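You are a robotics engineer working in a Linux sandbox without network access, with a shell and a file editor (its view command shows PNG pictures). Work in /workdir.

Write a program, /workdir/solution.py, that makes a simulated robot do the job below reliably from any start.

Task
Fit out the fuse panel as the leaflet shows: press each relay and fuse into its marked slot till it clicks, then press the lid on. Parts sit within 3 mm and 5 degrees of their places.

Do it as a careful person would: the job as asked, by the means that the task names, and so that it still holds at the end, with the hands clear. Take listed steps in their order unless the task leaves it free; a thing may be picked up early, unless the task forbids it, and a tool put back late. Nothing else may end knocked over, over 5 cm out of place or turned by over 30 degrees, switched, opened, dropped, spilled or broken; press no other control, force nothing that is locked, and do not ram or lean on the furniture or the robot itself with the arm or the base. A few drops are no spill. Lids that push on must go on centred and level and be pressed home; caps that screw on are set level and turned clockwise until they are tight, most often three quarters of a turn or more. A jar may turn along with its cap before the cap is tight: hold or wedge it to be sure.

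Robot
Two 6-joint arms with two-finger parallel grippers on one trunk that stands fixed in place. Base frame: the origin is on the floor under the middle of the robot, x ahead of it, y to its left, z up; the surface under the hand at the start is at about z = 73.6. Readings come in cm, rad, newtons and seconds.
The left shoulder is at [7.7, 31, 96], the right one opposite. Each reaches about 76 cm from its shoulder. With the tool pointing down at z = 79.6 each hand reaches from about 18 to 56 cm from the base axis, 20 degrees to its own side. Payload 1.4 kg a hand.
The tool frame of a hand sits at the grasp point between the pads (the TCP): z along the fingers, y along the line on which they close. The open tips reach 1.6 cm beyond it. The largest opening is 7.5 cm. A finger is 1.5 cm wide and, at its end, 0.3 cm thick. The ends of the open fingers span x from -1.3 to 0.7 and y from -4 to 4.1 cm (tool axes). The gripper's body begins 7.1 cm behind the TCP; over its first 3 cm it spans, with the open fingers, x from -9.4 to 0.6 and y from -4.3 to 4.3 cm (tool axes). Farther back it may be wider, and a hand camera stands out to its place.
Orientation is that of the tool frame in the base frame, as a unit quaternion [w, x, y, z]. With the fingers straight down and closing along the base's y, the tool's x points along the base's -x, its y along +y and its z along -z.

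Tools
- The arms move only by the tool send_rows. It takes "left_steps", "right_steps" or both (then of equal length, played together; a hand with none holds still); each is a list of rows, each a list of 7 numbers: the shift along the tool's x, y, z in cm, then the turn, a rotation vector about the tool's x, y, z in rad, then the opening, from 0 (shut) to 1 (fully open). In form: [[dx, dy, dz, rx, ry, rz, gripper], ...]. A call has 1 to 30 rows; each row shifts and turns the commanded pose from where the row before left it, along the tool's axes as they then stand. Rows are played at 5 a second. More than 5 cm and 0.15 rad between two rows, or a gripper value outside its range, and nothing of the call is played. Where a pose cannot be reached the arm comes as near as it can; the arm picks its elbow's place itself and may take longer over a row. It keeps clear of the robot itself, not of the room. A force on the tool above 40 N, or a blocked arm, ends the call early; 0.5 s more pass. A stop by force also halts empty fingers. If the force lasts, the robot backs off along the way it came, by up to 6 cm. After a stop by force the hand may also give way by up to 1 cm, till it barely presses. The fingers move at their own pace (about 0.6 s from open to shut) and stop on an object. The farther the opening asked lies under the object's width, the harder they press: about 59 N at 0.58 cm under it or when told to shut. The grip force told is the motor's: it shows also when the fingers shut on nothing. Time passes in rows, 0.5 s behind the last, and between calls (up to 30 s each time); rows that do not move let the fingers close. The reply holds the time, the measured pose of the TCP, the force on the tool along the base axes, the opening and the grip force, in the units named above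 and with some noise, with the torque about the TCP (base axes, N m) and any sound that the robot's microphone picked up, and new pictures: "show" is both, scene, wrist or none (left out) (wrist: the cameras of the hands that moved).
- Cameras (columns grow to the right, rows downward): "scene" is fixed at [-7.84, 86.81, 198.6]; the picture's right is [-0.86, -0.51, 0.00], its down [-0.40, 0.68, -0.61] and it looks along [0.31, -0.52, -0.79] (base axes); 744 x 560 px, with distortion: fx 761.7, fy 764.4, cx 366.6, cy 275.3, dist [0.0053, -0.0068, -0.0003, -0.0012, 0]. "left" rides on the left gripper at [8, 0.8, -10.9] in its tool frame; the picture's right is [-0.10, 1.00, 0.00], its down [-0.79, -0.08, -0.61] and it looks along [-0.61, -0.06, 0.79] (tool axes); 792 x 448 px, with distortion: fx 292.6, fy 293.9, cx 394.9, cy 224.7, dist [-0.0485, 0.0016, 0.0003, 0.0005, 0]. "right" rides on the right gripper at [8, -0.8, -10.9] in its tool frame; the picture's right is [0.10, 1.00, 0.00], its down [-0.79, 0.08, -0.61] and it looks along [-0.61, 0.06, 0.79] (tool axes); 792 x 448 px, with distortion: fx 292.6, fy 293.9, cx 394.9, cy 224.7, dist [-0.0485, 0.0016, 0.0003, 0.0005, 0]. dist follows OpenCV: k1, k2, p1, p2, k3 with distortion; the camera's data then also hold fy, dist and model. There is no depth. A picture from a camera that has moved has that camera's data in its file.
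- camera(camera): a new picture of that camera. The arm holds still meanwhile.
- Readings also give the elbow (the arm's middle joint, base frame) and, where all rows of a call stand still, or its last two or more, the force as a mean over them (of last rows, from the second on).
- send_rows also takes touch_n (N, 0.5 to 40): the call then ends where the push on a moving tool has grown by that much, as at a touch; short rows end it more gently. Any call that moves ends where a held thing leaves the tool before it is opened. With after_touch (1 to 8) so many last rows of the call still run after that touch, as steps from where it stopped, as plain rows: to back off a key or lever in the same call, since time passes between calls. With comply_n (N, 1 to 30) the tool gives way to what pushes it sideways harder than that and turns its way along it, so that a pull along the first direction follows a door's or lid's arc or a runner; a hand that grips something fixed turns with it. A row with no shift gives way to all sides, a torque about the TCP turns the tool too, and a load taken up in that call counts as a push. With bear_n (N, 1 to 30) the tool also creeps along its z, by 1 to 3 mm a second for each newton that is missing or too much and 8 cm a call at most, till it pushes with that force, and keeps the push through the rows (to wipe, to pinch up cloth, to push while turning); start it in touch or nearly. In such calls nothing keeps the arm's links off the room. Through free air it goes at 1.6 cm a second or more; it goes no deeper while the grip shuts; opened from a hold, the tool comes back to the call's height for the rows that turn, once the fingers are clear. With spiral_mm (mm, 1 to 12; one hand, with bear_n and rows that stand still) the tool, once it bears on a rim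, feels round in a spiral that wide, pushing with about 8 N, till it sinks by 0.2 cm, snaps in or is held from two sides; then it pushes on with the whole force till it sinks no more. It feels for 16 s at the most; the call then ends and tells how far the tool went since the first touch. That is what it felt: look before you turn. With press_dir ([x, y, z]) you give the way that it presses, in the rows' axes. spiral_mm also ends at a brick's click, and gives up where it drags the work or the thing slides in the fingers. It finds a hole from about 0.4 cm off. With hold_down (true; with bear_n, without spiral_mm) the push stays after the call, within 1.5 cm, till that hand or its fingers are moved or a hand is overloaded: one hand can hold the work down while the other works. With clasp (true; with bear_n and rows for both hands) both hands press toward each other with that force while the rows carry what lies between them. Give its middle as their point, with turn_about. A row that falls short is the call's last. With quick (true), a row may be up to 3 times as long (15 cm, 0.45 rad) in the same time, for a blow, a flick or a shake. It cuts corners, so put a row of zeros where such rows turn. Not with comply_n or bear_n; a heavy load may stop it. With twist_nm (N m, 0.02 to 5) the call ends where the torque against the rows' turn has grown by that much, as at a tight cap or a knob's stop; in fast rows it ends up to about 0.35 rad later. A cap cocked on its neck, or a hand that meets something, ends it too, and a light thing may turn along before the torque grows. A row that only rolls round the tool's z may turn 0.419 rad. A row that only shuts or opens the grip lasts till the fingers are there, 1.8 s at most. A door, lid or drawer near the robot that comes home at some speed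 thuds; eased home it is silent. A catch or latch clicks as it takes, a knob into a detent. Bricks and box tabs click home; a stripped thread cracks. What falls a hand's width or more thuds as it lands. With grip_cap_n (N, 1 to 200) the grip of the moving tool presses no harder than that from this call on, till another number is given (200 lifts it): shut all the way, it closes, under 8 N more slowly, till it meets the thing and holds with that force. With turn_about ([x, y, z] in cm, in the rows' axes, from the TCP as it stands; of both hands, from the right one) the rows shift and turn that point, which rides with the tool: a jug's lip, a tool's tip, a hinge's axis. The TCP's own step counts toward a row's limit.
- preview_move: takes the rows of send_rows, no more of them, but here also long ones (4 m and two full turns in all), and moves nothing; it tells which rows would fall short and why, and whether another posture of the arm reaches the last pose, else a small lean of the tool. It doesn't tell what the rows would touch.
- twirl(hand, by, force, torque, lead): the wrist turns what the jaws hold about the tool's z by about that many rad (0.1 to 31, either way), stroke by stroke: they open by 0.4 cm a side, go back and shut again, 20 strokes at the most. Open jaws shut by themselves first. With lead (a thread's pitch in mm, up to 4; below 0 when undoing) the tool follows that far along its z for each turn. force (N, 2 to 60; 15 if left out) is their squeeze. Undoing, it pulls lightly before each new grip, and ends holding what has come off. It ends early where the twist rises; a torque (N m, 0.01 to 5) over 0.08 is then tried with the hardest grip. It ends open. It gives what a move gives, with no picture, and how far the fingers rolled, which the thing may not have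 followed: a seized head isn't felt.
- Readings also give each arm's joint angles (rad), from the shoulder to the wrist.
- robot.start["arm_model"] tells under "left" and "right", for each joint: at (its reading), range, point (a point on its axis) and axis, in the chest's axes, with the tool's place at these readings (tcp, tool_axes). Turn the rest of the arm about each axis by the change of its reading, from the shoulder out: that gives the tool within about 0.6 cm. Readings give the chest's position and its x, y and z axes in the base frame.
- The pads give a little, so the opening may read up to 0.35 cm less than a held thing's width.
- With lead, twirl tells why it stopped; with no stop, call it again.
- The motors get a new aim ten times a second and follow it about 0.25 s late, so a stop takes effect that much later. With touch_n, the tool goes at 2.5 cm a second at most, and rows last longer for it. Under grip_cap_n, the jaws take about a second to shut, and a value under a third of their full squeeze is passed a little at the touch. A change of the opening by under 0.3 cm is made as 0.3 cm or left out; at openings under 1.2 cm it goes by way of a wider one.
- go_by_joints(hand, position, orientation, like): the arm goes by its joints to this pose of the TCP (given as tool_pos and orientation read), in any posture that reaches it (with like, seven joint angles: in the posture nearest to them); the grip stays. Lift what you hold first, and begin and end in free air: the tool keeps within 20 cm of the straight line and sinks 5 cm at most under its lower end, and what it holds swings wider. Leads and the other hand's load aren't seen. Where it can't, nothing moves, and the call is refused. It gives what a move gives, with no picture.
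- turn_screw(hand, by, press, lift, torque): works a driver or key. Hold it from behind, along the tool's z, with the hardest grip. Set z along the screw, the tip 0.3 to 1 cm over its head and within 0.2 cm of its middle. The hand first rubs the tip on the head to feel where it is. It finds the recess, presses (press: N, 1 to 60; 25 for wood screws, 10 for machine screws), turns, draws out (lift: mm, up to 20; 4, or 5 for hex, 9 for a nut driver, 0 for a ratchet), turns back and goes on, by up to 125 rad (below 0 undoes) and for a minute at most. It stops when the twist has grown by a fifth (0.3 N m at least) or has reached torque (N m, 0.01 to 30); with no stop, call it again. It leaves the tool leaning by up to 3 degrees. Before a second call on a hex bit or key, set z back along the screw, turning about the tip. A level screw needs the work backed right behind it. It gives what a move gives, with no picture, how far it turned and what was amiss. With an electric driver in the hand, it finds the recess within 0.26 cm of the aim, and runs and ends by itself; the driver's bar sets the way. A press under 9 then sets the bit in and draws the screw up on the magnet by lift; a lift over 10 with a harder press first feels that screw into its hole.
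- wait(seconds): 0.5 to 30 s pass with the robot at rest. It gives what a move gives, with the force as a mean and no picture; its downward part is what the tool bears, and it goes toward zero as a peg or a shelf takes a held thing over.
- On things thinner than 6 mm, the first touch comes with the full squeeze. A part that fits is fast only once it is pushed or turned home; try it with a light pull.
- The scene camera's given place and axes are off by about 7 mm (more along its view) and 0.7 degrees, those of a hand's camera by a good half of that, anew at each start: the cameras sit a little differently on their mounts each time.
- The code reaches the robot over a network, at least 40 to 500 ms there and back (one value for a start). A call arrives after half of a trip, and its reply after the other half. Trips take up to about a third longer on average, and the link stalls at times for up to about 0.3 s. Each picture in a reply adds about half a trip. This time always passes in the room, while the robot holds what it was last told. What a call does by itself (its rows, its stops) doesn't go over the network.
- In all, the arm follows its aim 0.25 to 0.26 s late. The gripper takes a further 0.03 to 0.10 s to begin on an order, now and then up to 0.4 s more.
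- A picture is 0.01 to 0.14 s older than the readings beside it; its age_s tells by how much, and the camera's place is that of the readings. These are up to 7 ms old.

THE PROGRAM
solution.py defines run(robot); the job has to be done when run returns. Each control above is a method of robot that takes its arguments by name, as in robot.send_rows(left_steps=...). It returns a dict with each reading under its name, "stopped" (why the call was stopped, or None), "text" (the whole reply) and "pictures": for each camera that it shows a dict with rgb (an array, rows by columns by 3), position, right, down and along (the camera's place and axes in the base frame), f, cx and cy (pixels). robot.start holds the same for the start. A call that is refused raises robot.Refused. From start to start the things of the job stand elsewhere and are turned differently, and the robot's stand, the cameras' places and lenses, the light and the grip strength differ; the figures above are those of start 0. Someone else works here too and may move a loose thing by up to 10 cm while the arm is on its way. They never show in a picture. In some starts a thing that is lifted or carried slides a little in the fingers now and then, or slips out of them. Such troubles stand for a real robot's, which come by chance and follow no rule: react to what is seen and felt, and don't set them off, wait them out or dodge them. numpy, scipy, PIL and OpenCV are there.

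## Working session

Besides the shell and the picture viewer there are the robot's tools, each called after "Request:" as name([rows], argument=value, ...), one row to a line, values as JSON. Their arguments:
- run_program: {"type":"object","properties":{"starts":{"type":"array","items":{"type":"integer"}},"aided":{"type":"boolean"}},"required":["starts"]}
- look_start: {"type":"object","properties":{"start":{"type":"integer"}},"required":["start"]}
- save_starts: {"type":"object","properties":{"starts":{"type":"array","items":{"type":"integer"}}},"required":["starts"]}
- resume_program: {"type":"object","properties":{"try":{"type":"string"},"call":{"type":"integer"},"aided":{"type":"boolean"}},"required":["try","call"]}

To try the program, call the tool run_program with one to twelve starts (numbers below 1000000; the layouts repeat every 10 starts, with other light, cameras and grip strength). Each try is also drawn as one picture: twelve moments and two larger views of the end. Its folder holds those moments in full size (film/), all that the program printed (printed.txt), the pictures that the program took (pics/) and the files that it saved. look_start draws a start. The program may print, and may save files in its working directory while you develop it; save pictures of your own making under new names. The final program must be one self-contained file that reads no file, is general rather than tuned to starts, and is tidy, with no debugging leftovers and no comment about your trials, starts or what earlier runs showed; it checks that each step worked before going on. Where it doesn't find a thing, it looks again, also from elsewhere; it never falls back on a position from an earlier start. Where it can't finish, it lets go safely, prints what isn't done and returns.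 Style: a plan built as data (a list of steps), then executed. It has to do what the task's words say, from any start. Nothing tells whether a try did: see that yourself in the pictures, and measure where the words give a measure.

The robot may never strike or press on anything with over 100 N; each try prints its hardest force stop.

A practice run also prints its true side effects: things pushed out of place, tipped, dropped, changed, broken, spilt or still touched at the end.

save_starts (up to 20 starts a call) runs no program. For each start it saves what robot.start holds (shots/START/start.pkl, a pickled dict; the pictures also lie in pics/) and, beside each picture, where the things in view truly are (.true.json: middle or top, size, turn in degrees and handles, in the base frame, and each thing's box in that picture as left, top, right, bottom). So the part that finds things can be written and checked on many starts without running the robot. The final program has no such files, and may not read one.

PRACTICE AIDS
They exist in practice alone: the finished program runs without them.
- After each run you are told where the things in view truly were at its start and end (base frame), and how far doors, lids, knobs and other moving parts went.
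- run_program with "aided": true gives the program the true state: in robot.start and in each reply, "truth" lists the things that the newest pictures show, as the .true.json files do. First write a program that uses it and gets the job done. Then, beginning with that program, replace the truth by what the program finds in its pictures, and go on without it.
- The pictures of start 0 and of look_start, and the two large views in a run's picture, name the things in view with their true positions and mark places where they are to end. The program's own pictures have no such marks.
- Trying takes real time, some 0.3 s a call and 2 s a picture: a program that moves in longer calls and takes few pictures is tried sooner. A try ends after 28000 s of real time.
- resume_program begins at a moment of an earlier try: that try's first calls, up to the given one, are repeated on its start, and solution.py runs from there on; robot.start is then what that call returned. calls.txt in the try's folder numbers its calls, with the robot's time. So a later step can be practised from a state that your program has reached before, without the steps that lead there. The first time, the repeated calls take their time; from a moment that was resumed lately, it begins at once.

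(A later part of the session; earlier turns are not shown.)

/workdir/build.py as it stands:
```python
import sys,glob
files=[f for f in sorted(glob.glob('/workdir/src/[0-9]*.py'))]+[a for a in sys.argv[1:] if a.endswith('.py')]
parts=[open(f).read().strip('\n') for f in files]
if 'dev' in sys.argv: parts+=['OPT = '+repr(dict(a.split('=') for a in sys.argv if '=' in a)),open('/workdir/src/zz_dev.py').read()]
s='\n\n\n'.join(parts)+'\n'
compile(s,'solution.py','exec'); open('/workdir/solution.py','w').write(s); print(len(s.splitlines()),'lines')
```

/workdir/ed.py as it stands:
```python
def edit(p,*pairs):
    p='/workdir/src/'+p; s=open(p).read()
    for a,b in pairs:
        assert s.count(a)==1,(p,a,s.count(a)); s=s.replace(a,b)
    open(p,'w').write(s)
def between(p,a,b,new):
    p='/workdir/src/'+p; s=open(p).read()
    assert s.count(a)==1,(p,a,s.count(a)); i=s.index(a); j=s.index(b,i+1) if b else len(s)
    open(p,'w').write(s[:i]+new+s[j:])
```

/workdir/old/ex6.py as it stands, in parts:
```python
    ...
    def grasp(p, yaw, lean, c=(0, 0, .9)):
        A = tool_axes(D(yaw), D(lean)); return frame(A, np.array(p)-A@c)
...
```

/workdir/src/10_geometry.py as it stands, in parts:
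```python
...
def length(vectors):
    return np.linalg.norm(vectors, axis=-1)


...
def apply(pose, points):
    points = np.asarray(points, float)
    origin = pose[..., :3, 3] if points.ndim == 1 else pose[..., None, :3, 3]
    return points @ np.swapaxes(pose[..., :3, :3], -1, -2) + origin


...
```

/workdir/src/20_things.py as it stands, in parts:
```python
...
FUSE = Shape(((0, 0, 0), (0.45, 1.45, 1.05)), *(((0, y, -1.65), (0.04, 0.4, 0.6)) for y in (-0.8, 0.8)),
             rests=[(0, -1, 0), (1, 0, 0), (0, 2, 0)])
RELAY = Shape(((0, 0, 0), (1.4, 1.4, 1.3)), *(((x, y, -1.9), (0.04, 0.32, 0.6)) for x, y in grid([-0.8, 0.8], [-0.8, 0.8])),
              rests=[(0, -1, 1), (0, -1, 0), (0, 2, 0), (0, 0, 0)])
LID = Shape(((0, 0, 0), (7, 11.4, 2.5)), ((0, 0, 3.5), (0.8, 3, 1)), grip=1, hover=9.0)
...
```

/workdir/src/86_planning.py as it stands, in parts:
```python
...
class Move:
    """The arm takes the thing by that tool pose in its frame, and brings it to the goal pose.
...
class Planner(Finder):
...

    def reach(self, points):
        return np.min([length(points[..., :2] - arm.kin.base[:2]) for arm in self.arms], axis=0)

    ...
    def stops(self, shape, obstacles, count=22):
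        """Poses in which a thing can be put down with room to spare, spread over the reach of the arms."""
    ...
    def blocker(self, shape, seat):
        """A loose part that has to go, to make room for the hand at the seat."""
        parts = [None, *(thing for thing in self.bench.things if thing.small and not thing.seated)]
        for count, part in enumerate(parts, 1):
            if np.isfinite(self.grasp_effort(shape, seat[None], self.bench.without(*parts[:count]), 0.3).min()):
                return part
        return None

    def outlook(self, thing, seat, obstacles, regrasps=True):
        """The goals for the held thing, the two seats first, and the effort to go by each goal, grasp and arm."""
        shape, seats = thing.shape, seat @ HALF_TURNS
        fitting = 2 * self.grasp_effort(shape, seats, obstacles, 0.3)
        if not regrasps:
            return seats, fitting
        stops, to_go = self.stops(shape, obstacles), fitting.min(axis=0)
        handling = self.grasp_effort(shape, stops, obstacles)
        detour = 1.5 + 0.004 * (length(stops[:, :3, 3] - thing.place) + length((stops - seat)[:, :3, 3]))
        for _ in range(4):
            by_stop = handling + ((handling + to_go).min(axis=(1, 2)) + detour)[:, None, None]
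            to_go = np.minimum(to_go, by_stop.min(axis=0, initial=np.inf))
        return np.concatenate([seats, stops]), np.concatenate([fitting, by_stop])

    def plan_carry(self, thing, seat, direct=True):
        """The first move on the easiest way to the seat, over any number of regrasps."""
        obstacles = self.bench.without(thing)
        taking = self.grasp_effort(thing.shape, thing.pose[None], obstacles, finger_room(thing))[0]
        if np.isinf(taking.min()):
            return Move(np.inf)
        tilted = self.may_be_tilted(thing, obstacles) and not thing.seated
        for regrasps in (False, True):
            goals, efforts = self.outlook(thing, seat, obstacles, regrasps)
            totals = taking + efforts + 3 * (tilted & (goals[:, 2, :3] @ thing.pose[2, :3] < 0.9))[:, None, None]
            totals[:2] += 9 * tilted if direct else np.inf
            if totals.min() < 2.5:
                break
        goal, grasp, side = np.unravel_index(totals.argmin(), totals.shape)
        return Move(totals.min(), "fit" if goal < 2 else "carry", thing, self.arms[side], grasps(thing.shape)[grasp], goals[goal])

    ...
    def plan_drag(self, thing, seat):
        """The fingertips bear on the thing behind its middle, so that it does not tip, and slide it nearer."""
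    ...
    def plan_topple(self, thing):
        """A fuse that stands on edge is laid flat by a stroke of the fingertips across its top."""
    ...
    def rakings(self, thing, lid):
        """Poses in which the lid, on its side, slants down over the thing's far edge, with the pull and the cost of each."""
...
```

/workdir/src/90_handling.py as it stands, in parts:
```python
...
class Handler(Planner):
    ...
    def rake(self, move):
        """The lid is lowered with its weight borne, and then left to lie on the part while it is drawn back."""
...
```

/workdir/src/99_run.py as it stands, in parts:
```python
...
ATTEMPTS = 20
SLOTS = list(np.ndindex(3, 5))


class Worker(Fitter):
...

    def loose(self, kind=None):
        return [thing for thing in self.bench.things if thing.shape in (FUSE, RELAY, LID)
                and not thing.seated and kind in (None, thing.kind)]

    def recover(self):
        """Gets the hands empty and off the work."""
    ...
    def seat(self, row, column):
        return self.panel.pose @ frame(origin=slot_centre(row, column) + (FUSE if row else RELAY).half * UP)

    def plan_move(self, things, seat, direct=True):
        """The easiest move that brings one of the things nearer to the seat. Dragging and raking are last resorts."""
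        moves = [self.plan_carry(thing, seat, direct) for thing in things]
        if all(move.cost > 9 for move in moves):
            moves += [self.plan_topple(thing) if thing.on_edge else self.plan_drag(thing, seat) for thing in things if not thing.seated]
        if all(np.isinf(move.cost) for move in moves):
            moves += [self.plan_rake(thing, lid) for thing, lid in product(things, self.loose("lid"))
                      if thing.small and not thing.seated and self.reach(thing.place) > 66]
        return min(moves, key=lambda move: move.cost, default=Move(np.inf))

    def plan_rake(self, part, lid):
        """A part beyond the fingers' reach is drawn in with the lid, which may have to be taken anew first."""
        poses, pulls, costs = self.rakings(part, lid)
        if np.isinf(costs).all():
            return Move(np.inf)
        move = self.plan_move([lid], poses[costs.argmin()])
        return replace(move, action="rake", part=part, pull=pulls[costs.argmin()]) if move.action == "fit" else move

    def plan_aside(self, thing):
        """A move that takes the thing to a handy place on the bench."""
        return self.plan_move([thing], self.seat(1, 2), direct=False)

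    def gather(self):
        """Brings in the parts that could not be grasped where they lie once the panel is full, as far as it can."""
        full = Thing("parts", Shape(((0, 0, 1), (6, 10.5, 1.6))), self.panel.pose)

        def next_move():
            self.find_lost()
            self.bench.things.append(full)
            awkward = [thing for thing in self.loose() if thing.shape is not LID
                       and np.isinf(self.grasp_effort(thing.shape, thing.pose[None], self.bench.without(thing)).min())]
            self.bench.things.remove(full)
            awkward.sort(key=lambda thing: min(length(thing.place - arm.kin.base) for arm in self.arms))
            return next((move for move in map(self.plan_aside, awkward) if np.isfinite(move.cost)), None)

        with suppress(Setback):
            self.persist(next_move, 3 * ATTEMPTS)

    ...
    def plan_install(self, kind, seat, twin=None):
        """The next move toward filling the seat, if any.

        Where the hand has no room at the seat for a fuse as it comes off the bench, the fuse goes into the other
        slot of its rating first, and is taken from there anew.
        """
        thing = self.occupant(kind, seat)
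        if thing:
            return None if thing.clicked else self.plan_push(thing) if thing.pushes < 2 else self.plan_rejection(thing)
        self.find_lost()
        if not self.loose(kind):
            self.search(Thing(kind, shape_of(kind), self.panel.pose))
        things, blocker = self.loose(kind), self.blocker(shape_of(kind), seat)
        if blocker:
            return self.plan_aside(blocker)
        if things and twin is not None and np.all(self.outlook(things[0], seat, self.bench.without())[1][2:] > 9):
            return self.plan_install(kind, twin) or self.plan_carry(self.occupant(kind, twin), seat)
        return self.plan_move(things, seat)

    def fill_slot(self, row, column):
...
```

View /workdir/v/m.png

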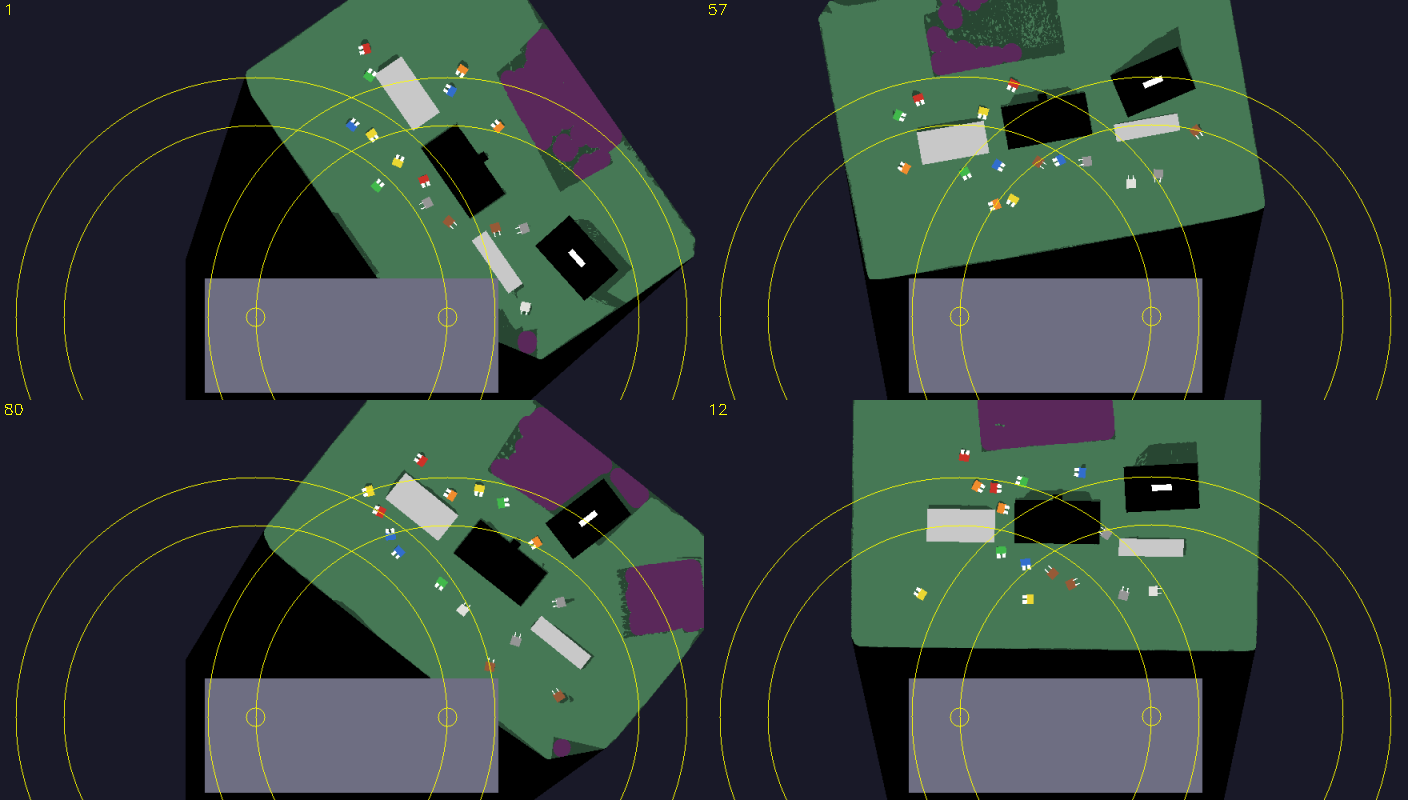

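```bash
cd /workdir && cat > /tmp/a.py <<'EOF'
from ed import *
between('99_run.py','    def plan_move(self','    def gather(self)','''    def plan_move(self, things, seat, direct=True):
        """The easiest move that brings one of the things nearer to the seat. Dragging is for want of a good grasp."""
        moves = [self.plan_carry(thing, seat, direct) for thing in things]
        if all(move.cost > 9 for move in moves):
            moves += [self.plan_topple(thing) if thing.on_edge else self.plan_drag(thing, seat) for thing in things if not thing.seated]
        return min(moves, key=lambda move: move.cost, default=Move(np.inf))

    def plan_rake(self, part, lid):
        """A part beyond the fingers' reach is drawn in with the lid, which may have to be taken anew first."""
        poses, pulls, costs = self.rakings(part, lid)
        if np.isinf(costs).all():
            return Move(np.inf)
        move = self.plan_move([lid], poses[costs.argmin()])
        return replace(move, action="rake", part=part, pull=pulls[costs.argmin()]) if move.action == "fit" else move

    def remedies(self, things, seat, direct=True):
        """Moves in the order of choice: of one of the things, of a part that hems them in, of the lid as a rake."""
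        yield self.plan_move(things, seat, direct)
        lying = [thing for thing in things if not thing.seated]
        for thing, other in product(lying, self.loose()):
            if other not in things and length(apply(other.pose, other.shape.points) - thing.place).min() < ELBOW_ROOM:
                yield self.plan_move([other], self.seat(1, 2), direct=False)
        for thing, lid in product(lying, self.loose("lid")):
            if thing.small and self.reach(thing.place) > 66:
                yield self.plan_rake(thing, lid)

    def plan_aside(self, thing):
        """A move that helps the thing to a handy place on the bench."""
        return first_possible(self.remedies([thing], self.seat(1, 2), direct=False))

''')
edit('99_run.py',('SLOTS = list(np.ndindex(3, 5))\n','''ELBOW_ROOM = 14.0
SLOTS = list(np.ndindex(3, 5))


def first_possible(moves, default=Move(np.inf)):
    return next((move for move in moves if np.isfinite(move.cost)), default)
'''),
('return next((move for move in map(self.plan_aside, awkward) if np.isfinite(move.cost)), None)','return first_possible(map(self.plan_aside, sorted(awkward, key=lambda thing: self.reach(thing.place))), None)'),
('            awkward.sort(key=lambda thing: min(length(thing.place - arm.kin.base) for arm in self.arms))\n',''),
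('        return self.plan_move(things, seat)\n','        return first_possible(self.remedies(things, seat))\n'),
('''    def loose(self, kind=None):
        return [thing for thing in self.bench.things if thing.shape in (FUSE, RELAY, LID)
                and not thing.seated and kind in (None, thing.kind)]

''',''))
edit('86_planning.py',('    def reach(self, points):','''    def loose(self, kind=None):
        return [thing for thing in self.bench.things if thing.shape in (FUSE, RELAY, LID)
                and not thing.seated and kind in (None, thing.kind)]

    def reach(self, points):'''),
('parts = [None, *(thing for thing in self.bench.things if thing.small and not thing.seated)]','parts = [None, *(thing for thing in self.loose() if thing.small or shape is not LID)]'),
('''        detour = 1.5 + 0.004 * (length(stops[:, :3, 3] - thing.place) + length((stops - seat)[:, :3, 3]))
''','''        onward = length((stops - seat)[:, :3, 3])
        detour = 1.5 + 0.004 * (length(stops[:, :3, 3] - thing.place) + onward) + 0.2 * (shape is LID) * np.maximum(35 - onward, 0)
'''),
('''            totals[:2] += 9 * tilted if direct else np.inf
''','''            totals[:2] += 9 * tilted
            if not direct:
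                totals[:2] = totals[length(goals[:, :3, 3] - thing.place) < 10] = np.inf
'''),
('"""The first move on the easiest way to the seat, over any number of regrasps."""','"""The first move on the easiest way to the seat, over any number of regrasps; unless direct, over one elsewhere."""'))
EOF
python3 - < /tmp/a.py; python3 t4.py 57 12 8 1 79 s80 s28 2>&1 | tail
```

```text
12 88s 196 MB 19 ['30 A', '50 A'] 55 moves 4:dl(20,20|17)[66 d10 r0.7] 4:dl(37,37|11)[57 d1 r0.0] 4:dl(29,29|18)[72 d4 r0.8] 4:dl(20,20|17)[69 d14 r0.7] 4:dl(25,25|17)[68 d14 r0.7] 4:dl(25,25|9)[68 d14 r0.7] 4:dl(29,29|17)[72 d14 r0.8] 4:dl(25,25|17)[69 d10 r0.7] 4:dl(25,25|9)[68 d14 r0.7] 4:cr(61,61|9) 4:dl(37,37|9)[53 d4 r0.0] 4:rl(64,-26|4)[30 A 76>67 sl0.55] 4:dl(25,25|16)[67 d14 r0.7] 4:dl(25,25|16)[70 d14 r0.7] 4:dl(20,20|9)[68 d14 r0.7] 4:cl(34,34|6) 4:rr(61,-29|4)[60 A 79>67 sl0.55] 4:dr(20,20|17)[67 d14 r0.7] 4:dr(37,37|9)[63 d14 r0.0] 4:rl(57,-33|6)[50 A 81>68 sl0.30] 5:fl(53,53|4) 6:cr(42,42|10) 6:cr(-42,48|8) 7:cr(-37,53|8) 7:fr(-26,64|4) 8:cr(-40,50|7) 20:fl(61,61|4)
57 90s 155 MB 19 ['50 A'] 48 moves 4:dl(20,20|8)[66 d14 r0.7] 4:dl(25,25|9)[69 d14 r0.7] 4:dr(25,25|16)[73 d3 r0.7] 4:dr(25,25|14)[73 d3 r0.7] 4:dr(20,20|13)[71 d2 r0.7] 4:cr(64,64|10) 4:rl(53,-37|3)[50 A 75>66 sl0.55] 4:dl(20,20|10)[66 d7 r0.7] 6:cr(40,40|10) 6:cr(12,12|10) 6:cr(-37,53|8) 7:cr(26,26|11) 7:cr(-42,48|9) 7:cr(-42,48|7) 7:fl(-26,64|5) 8:cl(48,-42|8) 8:fr(-26,64|4) 9:cr(47,47|10) 9:cr(-40,50|7) 20:fl(61,61|4)
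1 44s 210 MB 19 ['MAIN'] 34 moves 4:dr[61 d14 r0.0] 4:dr(25,25|16)[70 d14 r0.7] 4:dr(17,17|10)[65 d14 r0.6] 4:rr(57,-33|3)[40 A 77>66 sl0.55] 4:dr(20,20|9)[66 d10 r0.7] 4:rr(64,-26|4)[30 A 79>68 sl0.55] 4:dr(25,25|7)[68 d14 r0.7] 4:rr(64,-26|10)[50 A 87>74 sl0.15] 4:dr(35,35|17)[74 d14 r0.8] 4:dr(37,37|7)[60 d10 r0.0] 20:fr(42,42|1)
79 36s 210 MB 19 ['MAIN', 'FAN', 'PUMP'] 33 moves 20:fr(48,48|1)
8 102s 210 MB 19 ['MAIN'] 55 moves 4:cr(42,42|9) 4:dl(37,37|8)[62 d14 r0.0] 4:dl(25,25|10)[70 d10 r0.7] 4:cr(53,53|7) 4:rl(53,-37|3)[50 A 77>70 sl0.55] 4:dl(25,25|17)[70 d14 r0.7] 4:dl(20,20|8)[66 d14 r0.7] 4:rl(53,-37|6)[20 A 77>70 sl0.30] 4:dl(25,25|11)[70 d7 r0.7] 4:rl(53,-37|5)[60 A 81>71 sl0.30] 4:dl(25,25|17)[71 d10 r0.7] 4:dl(25,25|16)[69 d14 r0.7] 4:dl(37,37|8)[57 d14 r0.0] 4:rl(61,-29|6)[50 A 82>72 sl0.30] 4:dl(25,25|16)[72 d14 r0.7] 4:dl(25,25|16)[70 d14 r0.7] 4:dl(25,25|16)[68 d14 r0.7] 4:dl(37,37|9)[56 d7 r0.0] 5:cl(48,-42|7) 6:cl(-37,53|9) 7:cr(47,47|11) 7:cr(-40,50|9) 7:cr(50,-40|7) 7:fr(-26,64|5) 8:cr(22,22|10) 8:cr(48,-42|7) 20:fr(61,61|5)
s80 64s 236 MB 19 [] 49 moves 4:dr(20,20|7)[67 d14 r0.7] 4:dr(20,20|16)[69 d10 r0.7] 4:dr(17,17|16)[64 d7 r0.6] 4:dr[58 d14 r0.0] 4:dr(20,20|16)[69 d7 r0.7] 4:dr(17,17|16)[64 d7 r0.6] 4:dr[57 d7 r0.0] 4:dr(25,25|12)[72 d7 r0.7] 4:dr(35,35|17)[74 d14 r0.8] 4:dr(37,37|8)[61 d10 r0.0] 4:cr(57,57|8) 4:rr(61,-29|4)[50 A 80>70 sl0.55] 4:dr(25,25|16)[70 d1 r0.7] 4:dr(25,25|15)[71 d14 r0.7] 4:dr(20,20|16)[69 d14 r0.7] 4:dr(17,17|15)[67 d14 r0.6] 4:dr(37,37|8)[60 d14 r0.0] 20:fr(53,53|1)
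s28 104s 245 MB 19 [] 56 moves 4:dl[60 d14 r0.0] 4:dr(37,37|10)[61 d2 r0.0] 4:dl(25,25|9)[70 d10 r0.7] 4:cr(53,53|10) 4:rl(53,-37|5)[20 A 76>70 sl0.30] 4:dl(25,25|9)[70 d7 r0.7] 4:rl(53,-37|3)[50 A 78>72 sl0.55] 4:dl(29,29|17)[72 d7 r0.8] 4:dl(29,29|16)[72 d14 r0.8] 4:dl[61 d14 r0.0] 4:rl(53,-37|5)[50 A 81>71 sl0.30] 4:dl(25,25|16)[71 d10 r0.7] 4:dl(25,25|17)[70 d7 r0.7] 4:dl(29,29|16)[72 d14 r0.8] 4:dl[59 d10 r0.0] 4:rl(57,-33|5)[60 A 81>69 sl0.30] 4:dl(25,25|16)[69 d14 r0.7] 4:dl(25,25|16)[70 d10 r0.7] 4:dl(29,29|16)[72 d14 r0.8] 4:dl[60 d14 r0.0] 6:cr(33,33|8) 7:cr(48,-42|9) 7:cr(42,42|7) 8:dl(37,37|10)[55 d14 r0.0] 8:cl(48,-42|8) 9:cr(26,26|12) 9:cr(-42,48|10) 9:cr(48,-42|8) 9:fr(-26,64|6) 20:fl(53,53|1)
```

```bash
cd /workdir; cat src/84_finding.py src/94_fitting.py; grep -n "def level_spread" -A8 src/70_spotting.py; grep -n "^def snap" -A32 src/70_spotting.py
```

```text
# ---------------------------------------------------------------- finding things

SURE_MATCH = 1.6


@dataclass
class Match:
    """How well the colour fits, how well everything does, and how clear it is which way the blades point."""

    colour: float
    overall: float
    clarity: float
    pose: np.ndarray


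class Finder(Observer):
    """Keeps track of where the loose things are."""

    def hidden(self, thing, view, pose=None):
        """The share of the thing's grip that other things hide in the view."""
        middle, half = thing.shape.grip
        corners = apply(thing.pose if pose is None else pose, middle + 0.8 * CORNERS * half)
        rays = np.linspace(corners, view.pose[:3, 3], 60)
        heights = look_up(self.bench.heights([other for other in self.bench.things if other is not thing]), rays)
        return np.any(rays[..., 2] < self.bench.level + heights, axis=0).mean()

    def best_views(self, views, thing, pose):
        def worth(view):
            ray = (view.pose - pose)[:3, 3]
            shown = sample(view.clear, view.project(pose[:3, 3] + CORNERS * [2, 2, 1])).mean()
            return shown and (shown * (1 - 0.9 * self.hidden(thing, view, pose))) ** 3 * ray[2] ** 2 / length(ray) ** 4

        return [view for view in sorted(views, key=worth, reverse=True)[:5] if worth(view) > 0]

    def spot(self, thing, views, area, rest):
        """The best match for the thing, resting in that way, within an area of the bench.

        The lid has to be dark from top to foot, which tells it from the drawings on the leaflet.
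        """
        shape = thing.shape
        half = np.abs(rest[:3, :3]) @ shape.half
        heights = rest[2, 3] + half[2] * np.array([1, -0.9] if shape is LID else [1])
        score, centre, yaw = best_rectangle(self.bench.overlay(views, thing.kind, heights) * area, half[:2])
        ground = level_pose(yaw, [*centre, self.bench.level])
        views = self.best_views(views, thing, ground @ rest)
        turns = level_pose(np.arange(0, 4, 1 if shape is RELAY else 2) * np.pi / 2) @ rest
        evidence = 0.1 * (length(rotvec(inverse(thing.pose) @ ground @ turns)) < np.pi / 4)
        steps, shares = [np.zeros(6)], [0.05]
        for view in views:
            pose, share = snap(view, shape.body, ground @ rest, level_spread(rest))
            steps.append(difference(ground, pose @ inverse(rest)) * [1, 1, 0, 0, 0, 1])
            shares.append(share)
            evidence += [share * blade_evidence(view, shape, pose @ inverse(rest) @ turn) for turn in turns]
        pose = nudge(ground, np.average(steps, axis=0, weights=np.square(shares))) @ turns[evidence.argmax()]
        agreement = sum(snap(view, shape.body, pose, level_spread(pose, 0, 0), 0.2)[1] for view in views) / max(len(views), 1)
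        second, first = np.sort(evidence)[-2:] / (sum(shares) + 0.5)
        return Match(score, score + agreement + first, first - second, pose)

    def identify(self, thing, views, area, rests, levels=(0,)):
        """The best convincing match for the thing in the area, on the tops at those levels where nothing else lies."""
        others = self.bench.heights([other for other in self.bench.things if other not in (thing, self.panel)])
        others = np.maximum(others, PANEL_HEIGHT * (self.bench.heights([self.panel]) > PANEL_HEIGHT / 2))
        small, matches = thing.small, []
        area = area & (self.bench.inland > 0) & (small * self.bench.fixed == 0)
        for level, rest in product(levels, rests):
            vacant = area & (np.abs(others - level) < 0.1)
            for _ in range(3 if small else 1):
                match = self.spot(thing, views, vacant, raised(rest, level))
                if match.colour > 0.4 and match.overall > 1.2 * small + 0.3 * (level > 0):
                    match.overall += 0.15 * (rest[2, :3] @ thing.pose[2, :3] > 0.9) - 0.3 * (level > 0)
                    matches.append(match)
                if match.colour < 0.4 or match.overall > SURE_MATCH:
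                    break
                vacant &= fill_hull(blank_map(), cells(apply(match.pose, thing.shape.corners[0])), 1) == 0
        return max(matches, key=lambda match: match.overall, default=None)

    def take_stock(self):
        self.bench.things = [self.panel]
        large = [("stand", shape) for shape in STANDS] + [("lid", LID)]
        for stock in large, [(kind, shape_of(kind)) for row in LEAFLET[::-1] for kind in row]:
            missing = [Thing(kind, shape, self.panel.pose) for kind, shape in stock]
            for again in (False, True, True):
                if again and missing:
                    self.fill_gaps()
                for thing in list(missing):
                    match = self.identify(thing, self.views, self.bench.top, thing.shape.rests[:1])
                    if match:
                        thing.pose = match.pose
                        thing.lost = thing.small and (match.clarity < 0.1 or match.overall < SURE_MATCH)
                        self.bench.things.append(thing)
                        missing.remove(thing)
            self.bench.chart(self.views)
        pale = [thing for thing in self.bench.things if thing.kind in ("FAN", "MAIN")]
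        for thing, kind in zip(sorted(pale, key=self.whiteness), sorted(thing.kind for thing in pale)):
            thing.kind = kind
        self.views = []
        self.choose_parking()

    def whiteness(self, thing):
        """The main relay is lighter and a little warmer than the fans' relays."""
        top, values, weights = thing.place + grid([-0.6, 0, 0.6], [-0.6, 0, 0.6], [1.4]), [0.0], [1e-6]
        for view in self.best_views(self.views, thing, thing.pose):
            red, green, blue = np.median(sample(view.rgb, view.project(top)), axis=0) + 1
            shown = np.median(sample(likeness(view, thing.kind) * view.clear, view.project(top)))
            values.append(np.log(green * red / blue / view.brightness))
            weights.append((shown * unit(view.pose[:3, 3] - thing.place)[2]) ** 2)
        return np.average(values, weights=weights)

    def refine(self, thing, view, reach):
        """Corrects the thing's pose from a close picture; tells whether the picture shows it there."""
        if self.hidden(thing, view) > 0.3:
            return False
        spread = level_spread(thing.pose, 0.5, 0.03) if thing.shape is LID else level_spread(thing.pose)
        pose, share = snap(view, thing.shape.grip, thing.pose, spread, reach)
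        agrees = share > (0.2 if thing.shape is LID else 0.33)
        if thing.shape is FUSE and share < 0.6:
            crosswise = frame(rot(np.pi / 2 * UP) @ pose[:3, :3], pose[:3, 3])
            agrees &= snap(view, thing.shape.grip, crosswise, spread, reach)[1] < share + 0.1
        if agrees:
            turn = rot(rotvec(pose @ inverse(thing.pose)) * UP)
            thing.pose = frame(turn @ thing.pose[:3, :3], [*pose[:2, 3], thing.place[2]])
        return agrees

    def confirm(self, thing, view):
        if not self.refine(thing, view, 0.8) and not (thing.vouched or thing.seated):
            thing.lost = True
            raise Setback(f"the {thing.kind} is not where it was")
        thing.vouched = False

    def search(self, thing):
        """Looks for a thing round its last place, then all over the bench. A thing that is not found is forgotten."""
        around = thing.place * [1, 1, 0] + grid(np.arange(-12, 13, 3), np.arange(-12, 13, 3), [self.bench.level])
        near = fill_hull(blank_map(), cells(around + length(thing.shape.half) * np.sign(around - thing.place)), 1) > 0
        tops = [0] if thing.shape is LID else [0, 2 * STANDS[0].half[2], PANEL_HEIGHT, 2 * LID.half[2]]
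        rounds, views = [(self.bench_points(), 9, self.bench.top, tops)], []
        if thing in self.bench.things:
            rounds.insert(0, (around, 3, near, [0]))
        for points, count, area, levels in rounds:
            views += self.scan(points, count, (12, 30))
            match = self.identify(thing, views, area, thing.shape.rests, levels)
            if match:
                break
        self.bench.things = [other for other in self.bench.things if other is not thing]
        if match:
            thing.vouched = length(match.pose[:3, 3] - thing.place) < 0.7
            thing.pose, thing.lost = match.pose, False
            self.bench.things.append(thing)
# ---------------------------------------------------------------- fitting

BEATS = np.arange(25)
ZIGZAG = np.transpose([0.36 * np.sin(BEATS * np.pi / 12), 0.24 * np.sin(BEATS * np.pi / 3) * np.minimum(1, (25 - BEATS) / 6)])
STIR = np.sqrt(np.sin(np.pi * BEATS / 24.001))[:, None] * heading(1.05 * BEATS)[:, :2]
# Each rub: its shifts, and the side force for each cm of them that makes the soft joints follow against friction.
PART_RUBS = [(ZIGZAG, (1, 5)), (-ZIGZAG, (2.5, 6)), (0.35 * STIR, 4), (1.5 * ZIGZAG, (1, 5))]
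LID_RUBS = [(0.5 * STIR, 0), (0.8 * STIR, 1), (1.1 * STIR, 1)]
# Each push: its force, how far the part is rocked, and how high above its seat the part may be after it.
PUSHES = [(8, 0, 1.05), (13, 0, 0.95), (18, 0, 0.85), (23, 0, 0.8), (22, 0.06, 0.8), (22, -0.06, 0.8)]


class Fitter(Handler):
    """Presses parts into their slots and the lid onto the panel."""

    def seen_seat(self, arm, view, seat):
        """The seat as the hand's own camera places it."""
        clear = view.clear.copy()
        boxes = [apply(thing.pose, thing.shape.corners[0] * 1.1) for thing in self.bench.things if thing.seated]
        for box in (*boxes, *apply(view.tool @ arm.hold, arm.load.shape.corners + 0.1 * CORNERS)):
            fill_hull(clear, view.project(box), 0)
        local, share, information = self.marks.align(view, inverse(view.pose) @ self.panel.pose, clear)
        prior = np.diag(np.array([0.3, 0.3, 0.2, 0.005, 0.005, 0.005]) ** -2)
        off = np.linalg.solve(information + prior, information @ difference(self.panel.pose, view.pose @ local))
        if share < 0.5 or length(off[:3]) > 1.2:
            return seat
        return nudge(self.panel.pose, off) @ inverse(self.panel.pose) @ seat

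    def rub(self, arm, seat, shifts, firmness):
        """Slides the held thing about on the mouth of its seat. Gives the seat as it lies if the thing has caught in it."""
        point = apply(arm.hold, arm.load.shape.points[:, 2].min() * UP)
        mouth = raised(seat, SEAT_DEPTH) @ inverse(arm.hold)
        self.settle(arm, raised(mouth, 0.4), [0.2, 0.1, 0.2], 2)
        arm.stroke(shifted(mouth, shifts @ seat[:3, :2].T), (shifts * firmness) @ seat[:3, :2].T - 2.5 * UP, point)
        return shifted(seat, (apply(arm.pose_under(-2.5 * UP, point), point) - apply(mouth, point)) * [1, 1, 0])

    def bear_down(self, arm, seat, force):
        """Pushes the held thing toward the seat; gives how far it still is above it."""
        point = arm.hold[:3, 3]
        arm.ramp((arm.pushing(raised(seat, 0.6 * (force > 6)) @ inverse(arm.hold), -force * UP, point), 3))
        return apply(arm.pose_under(-force * UP, point), point)[2] - seat[2, 3]

    def press(self, arm, seat, strength=1.0):
        """Pushes harder and harder, as long as the held thing sinks, till it clicks. Tells whether it has gone in."""
        lid, heights = arm.load.shape is LID, []
        with suppress(Setback):
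            for force, tilt, highest in PUSHES:
                place = nudge(seat, np.append([0, 0, 0], (0 if lid else tilt) * arm.hold[1, :3]))
                heights.append(self.bear_down(arm, place, strength * force))
                if arm.clicked or not -0.9 < heights[-1] < (0.7 if lid else highest):
                    break
        heights.append(self.bear_down(arm, place, 4))
        entered = heights[-1] < 1 and (arm.clicked or -0.9 < min(heights[-2:]) < (0.4 if lid else 0.8))
        if entered:
            self.bear_down(arm, place, 0.5)
        return entered

    def leave_seated(self, arm, seat):
        thing = arm.load
        thing.pose, thing.seated = raised(seat, 0 if arm.clicked else 0.4), True
        try:
            self.let_go(arm, 0.6)
        finally:
            thing.clicked = arm.clicked

    def doubt(self, arm):
        """A thing that twice would not go in may be the wrong way round: a relay by a quarter turn."""
        thing = arm.load
        thing.doubts += 1
        if thing.doubts > 1 and thing.shape is RELAY:
            thing.pose, arm.hold = thing.pose @ level_pose(np.pi / 2), arm.hold @ level_pose(np.pi / 2)
        thing.lost = thing.doubts % 2 == 1

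    def insert(self, arm, goal, view):
        """Feels the held thing into its seat and presses it. Tells whether it has gone in; then it is left there."""
        lid = arm.load.shape is LID
        seat = goal if lid else self.seen_seat(arm, view, goal)
        arm.clicked, arm.load.pushes, entered = False, 0, False
        try:
            entered = any(self.press(arm, self.rub(arm, seat, *rub)) for rub in (LID_RUBS if lid else PART_RUBS))
            if not entered and not self.rise(arm):
                entered = self.bear_down(arm, seat, 0.5) < 1.5
        finally:
            if entered or arm.clicked:
                self.leave_seated(arm, goal)
        return not arm.load

    def fit(self, move):
        """A thing that has slid in the fingers would sit askew, so it is put down to be taken afresh."""
        arm, thing, from_slot = move.arm, move.thing, move.thing.seated
        self.pick(move)
        view, has_slid = self.bring(arm, move.goal, thing.shape.hover)
        thing.slides += has_slid
        if has_slid and thing.slides < 5 and not from_slot:
            self.put_down(self.plan_put_down(arm))
        elif not self.insert(arm, move.goal, view):
            if from_slot:
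                self.insert(arm, thing.pose, self.bring(arm, thing.pose, thing.shape.hover)[0])
            else:
                self.doubt(arm)
            raise Setback(f"the {thing.kind} does not go in")

    def push(self, move):
        """Takes a thing that has gone in without a click afresh, and presses harder."""
        arm, thing = move.arm, move.thing
        arm.clicked = False
        self.grip(move)
        thing.pushes += 1
        seat = raised(move.goal, -0.4)
        try:
            self.press(arm, shifted(seat, (arm.pose @ arm.hold - seat)[:3, 3] * [1, 1, 0]), 1.4)
        finally:
            self.leave_seated(arm, seat)
        if not thing.clicked:
            raise Setback(f"the {thing.kind} does not click")
45:def level_spread(pose, shift=1.0, turn=0.3):
46-    """How far a thing that lies on a level top may be off, along its own axes."""
47-    up = pose[2, :3] ** 2
48-    return np.concatenate([0.04 + shift * (1 - up), 0.005 + turn * up])
49-
50-
51-def face_rims(view, box, local):
52-    """For each face of a box that shows well: points on its rim, the ways out from them, and its colour."""
53-    middle, half = box
68:def snap(view, box, guess, spread, reach=0.45, held=False):
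69-    """The pose near the guess at which the box's edges lie on those in the picture, and the share of them that do."""
70-    rgb, state, share = blur(view.rgb, 0.6), np.zeros(7), 0.0
71-    prior = np.diag(np.append(spread, 0.4) ** -2.0)
72-    for narrowing in (1, 0.7, 0.4, 0.2, 0):
73-        local = inverse(view.pose) @ nudge(guess, state[:6])
74-        faces = list(face_rims(view, box, local))
75-        if not faces:
76-            return guess, 0.0
77-        points, ways, colours = (np.vstack(column) for column in zip(*faces))
78-        pixels = view.pixels(apply(local, points))
79-        along = view.pixels(apply(local, points + 0.01 * (np.abs(points - box[0]) < 0.9 * box[1]))) - pixels
80-        across = unit(along[:, ::-1] * [1, -1])
81-        across *= np.sign(((view.pixels(apply(local, points + 0.01 * ways)) - pixels) * across).sum(axis=1))[:, None]
82-        width = max(2.0, narrowing * reach * view.lens[0, 0] / max(local[2, 3], 8))
83-        offsets = np.arange(-width - 2, width + 0.6, 0.5)
84-        profile = sample(rgb, pixels[:, None] + offsets[:, None] * across[:, None])
85-        own = np.exp(-(length(profile - colours[:, None]) / (14 + 0.25 * length(colours))[:, None]) ** 2)
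86-        slope = length(profile[:, 5:] - profile[:, 3:-2])
87-        offsets = offsets[4:-1]
88-        worth = np.sqrt(slope) * own[:, :-5] * np.exp(-(offsets / width) ** 2 / 2)
89-        near = np.abs(offsets - offsets[worth.argmax(axis=1), None]) < 1.1
90-        misses = np.average(offsets * near, axis=1, weights=near * slope ** 3 + 1e-9)
91-        strength = worth.max(axis=1) ** 2
92-        shown = sample(np.ones_like(view.clear) if held else view.clear, pixels + 1.5 * across) > 0
93-        trials = nudge(local, 1e-3 * np.eye(6))
94-        jacobian = np.column_stack([*((view.pixels(apply(trials, points)) - pixels) * across).sum(axis=-1) * 1e3, np.ones(len(points))])
95-        misses, step = misses - state[6], np.zeros(7)
96-        for tolerance in (width, width / 2, width / 3):
97-            weights = shown * strength / (strength + 8) / (1 + ((misses - jacobian @ step) / tolerance) ** 2) ** 2
98-            step = np.linalg.solve(jacobian.T * weights @ jacobian + prior, jacobian.T * weights @ misses - prior @ state)
99-        state += step
100-        share = (shown & (strength > 3) & (np.abs(misses - jacobian @ step) < 1)).sum() / max(shown.sum(), 0.7 * len(points))
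```

```bash
cd /workdir && sed -i 's/if share < 0.5 or length(off\[:3\]) > 1.2:/if share < 0.5 or length(off[:3]) > 2:/' src/94_fitting.py && rm -f STOP && python3 build.py dev cap=4500 setbacks=45
```

```text
2284 lines
```

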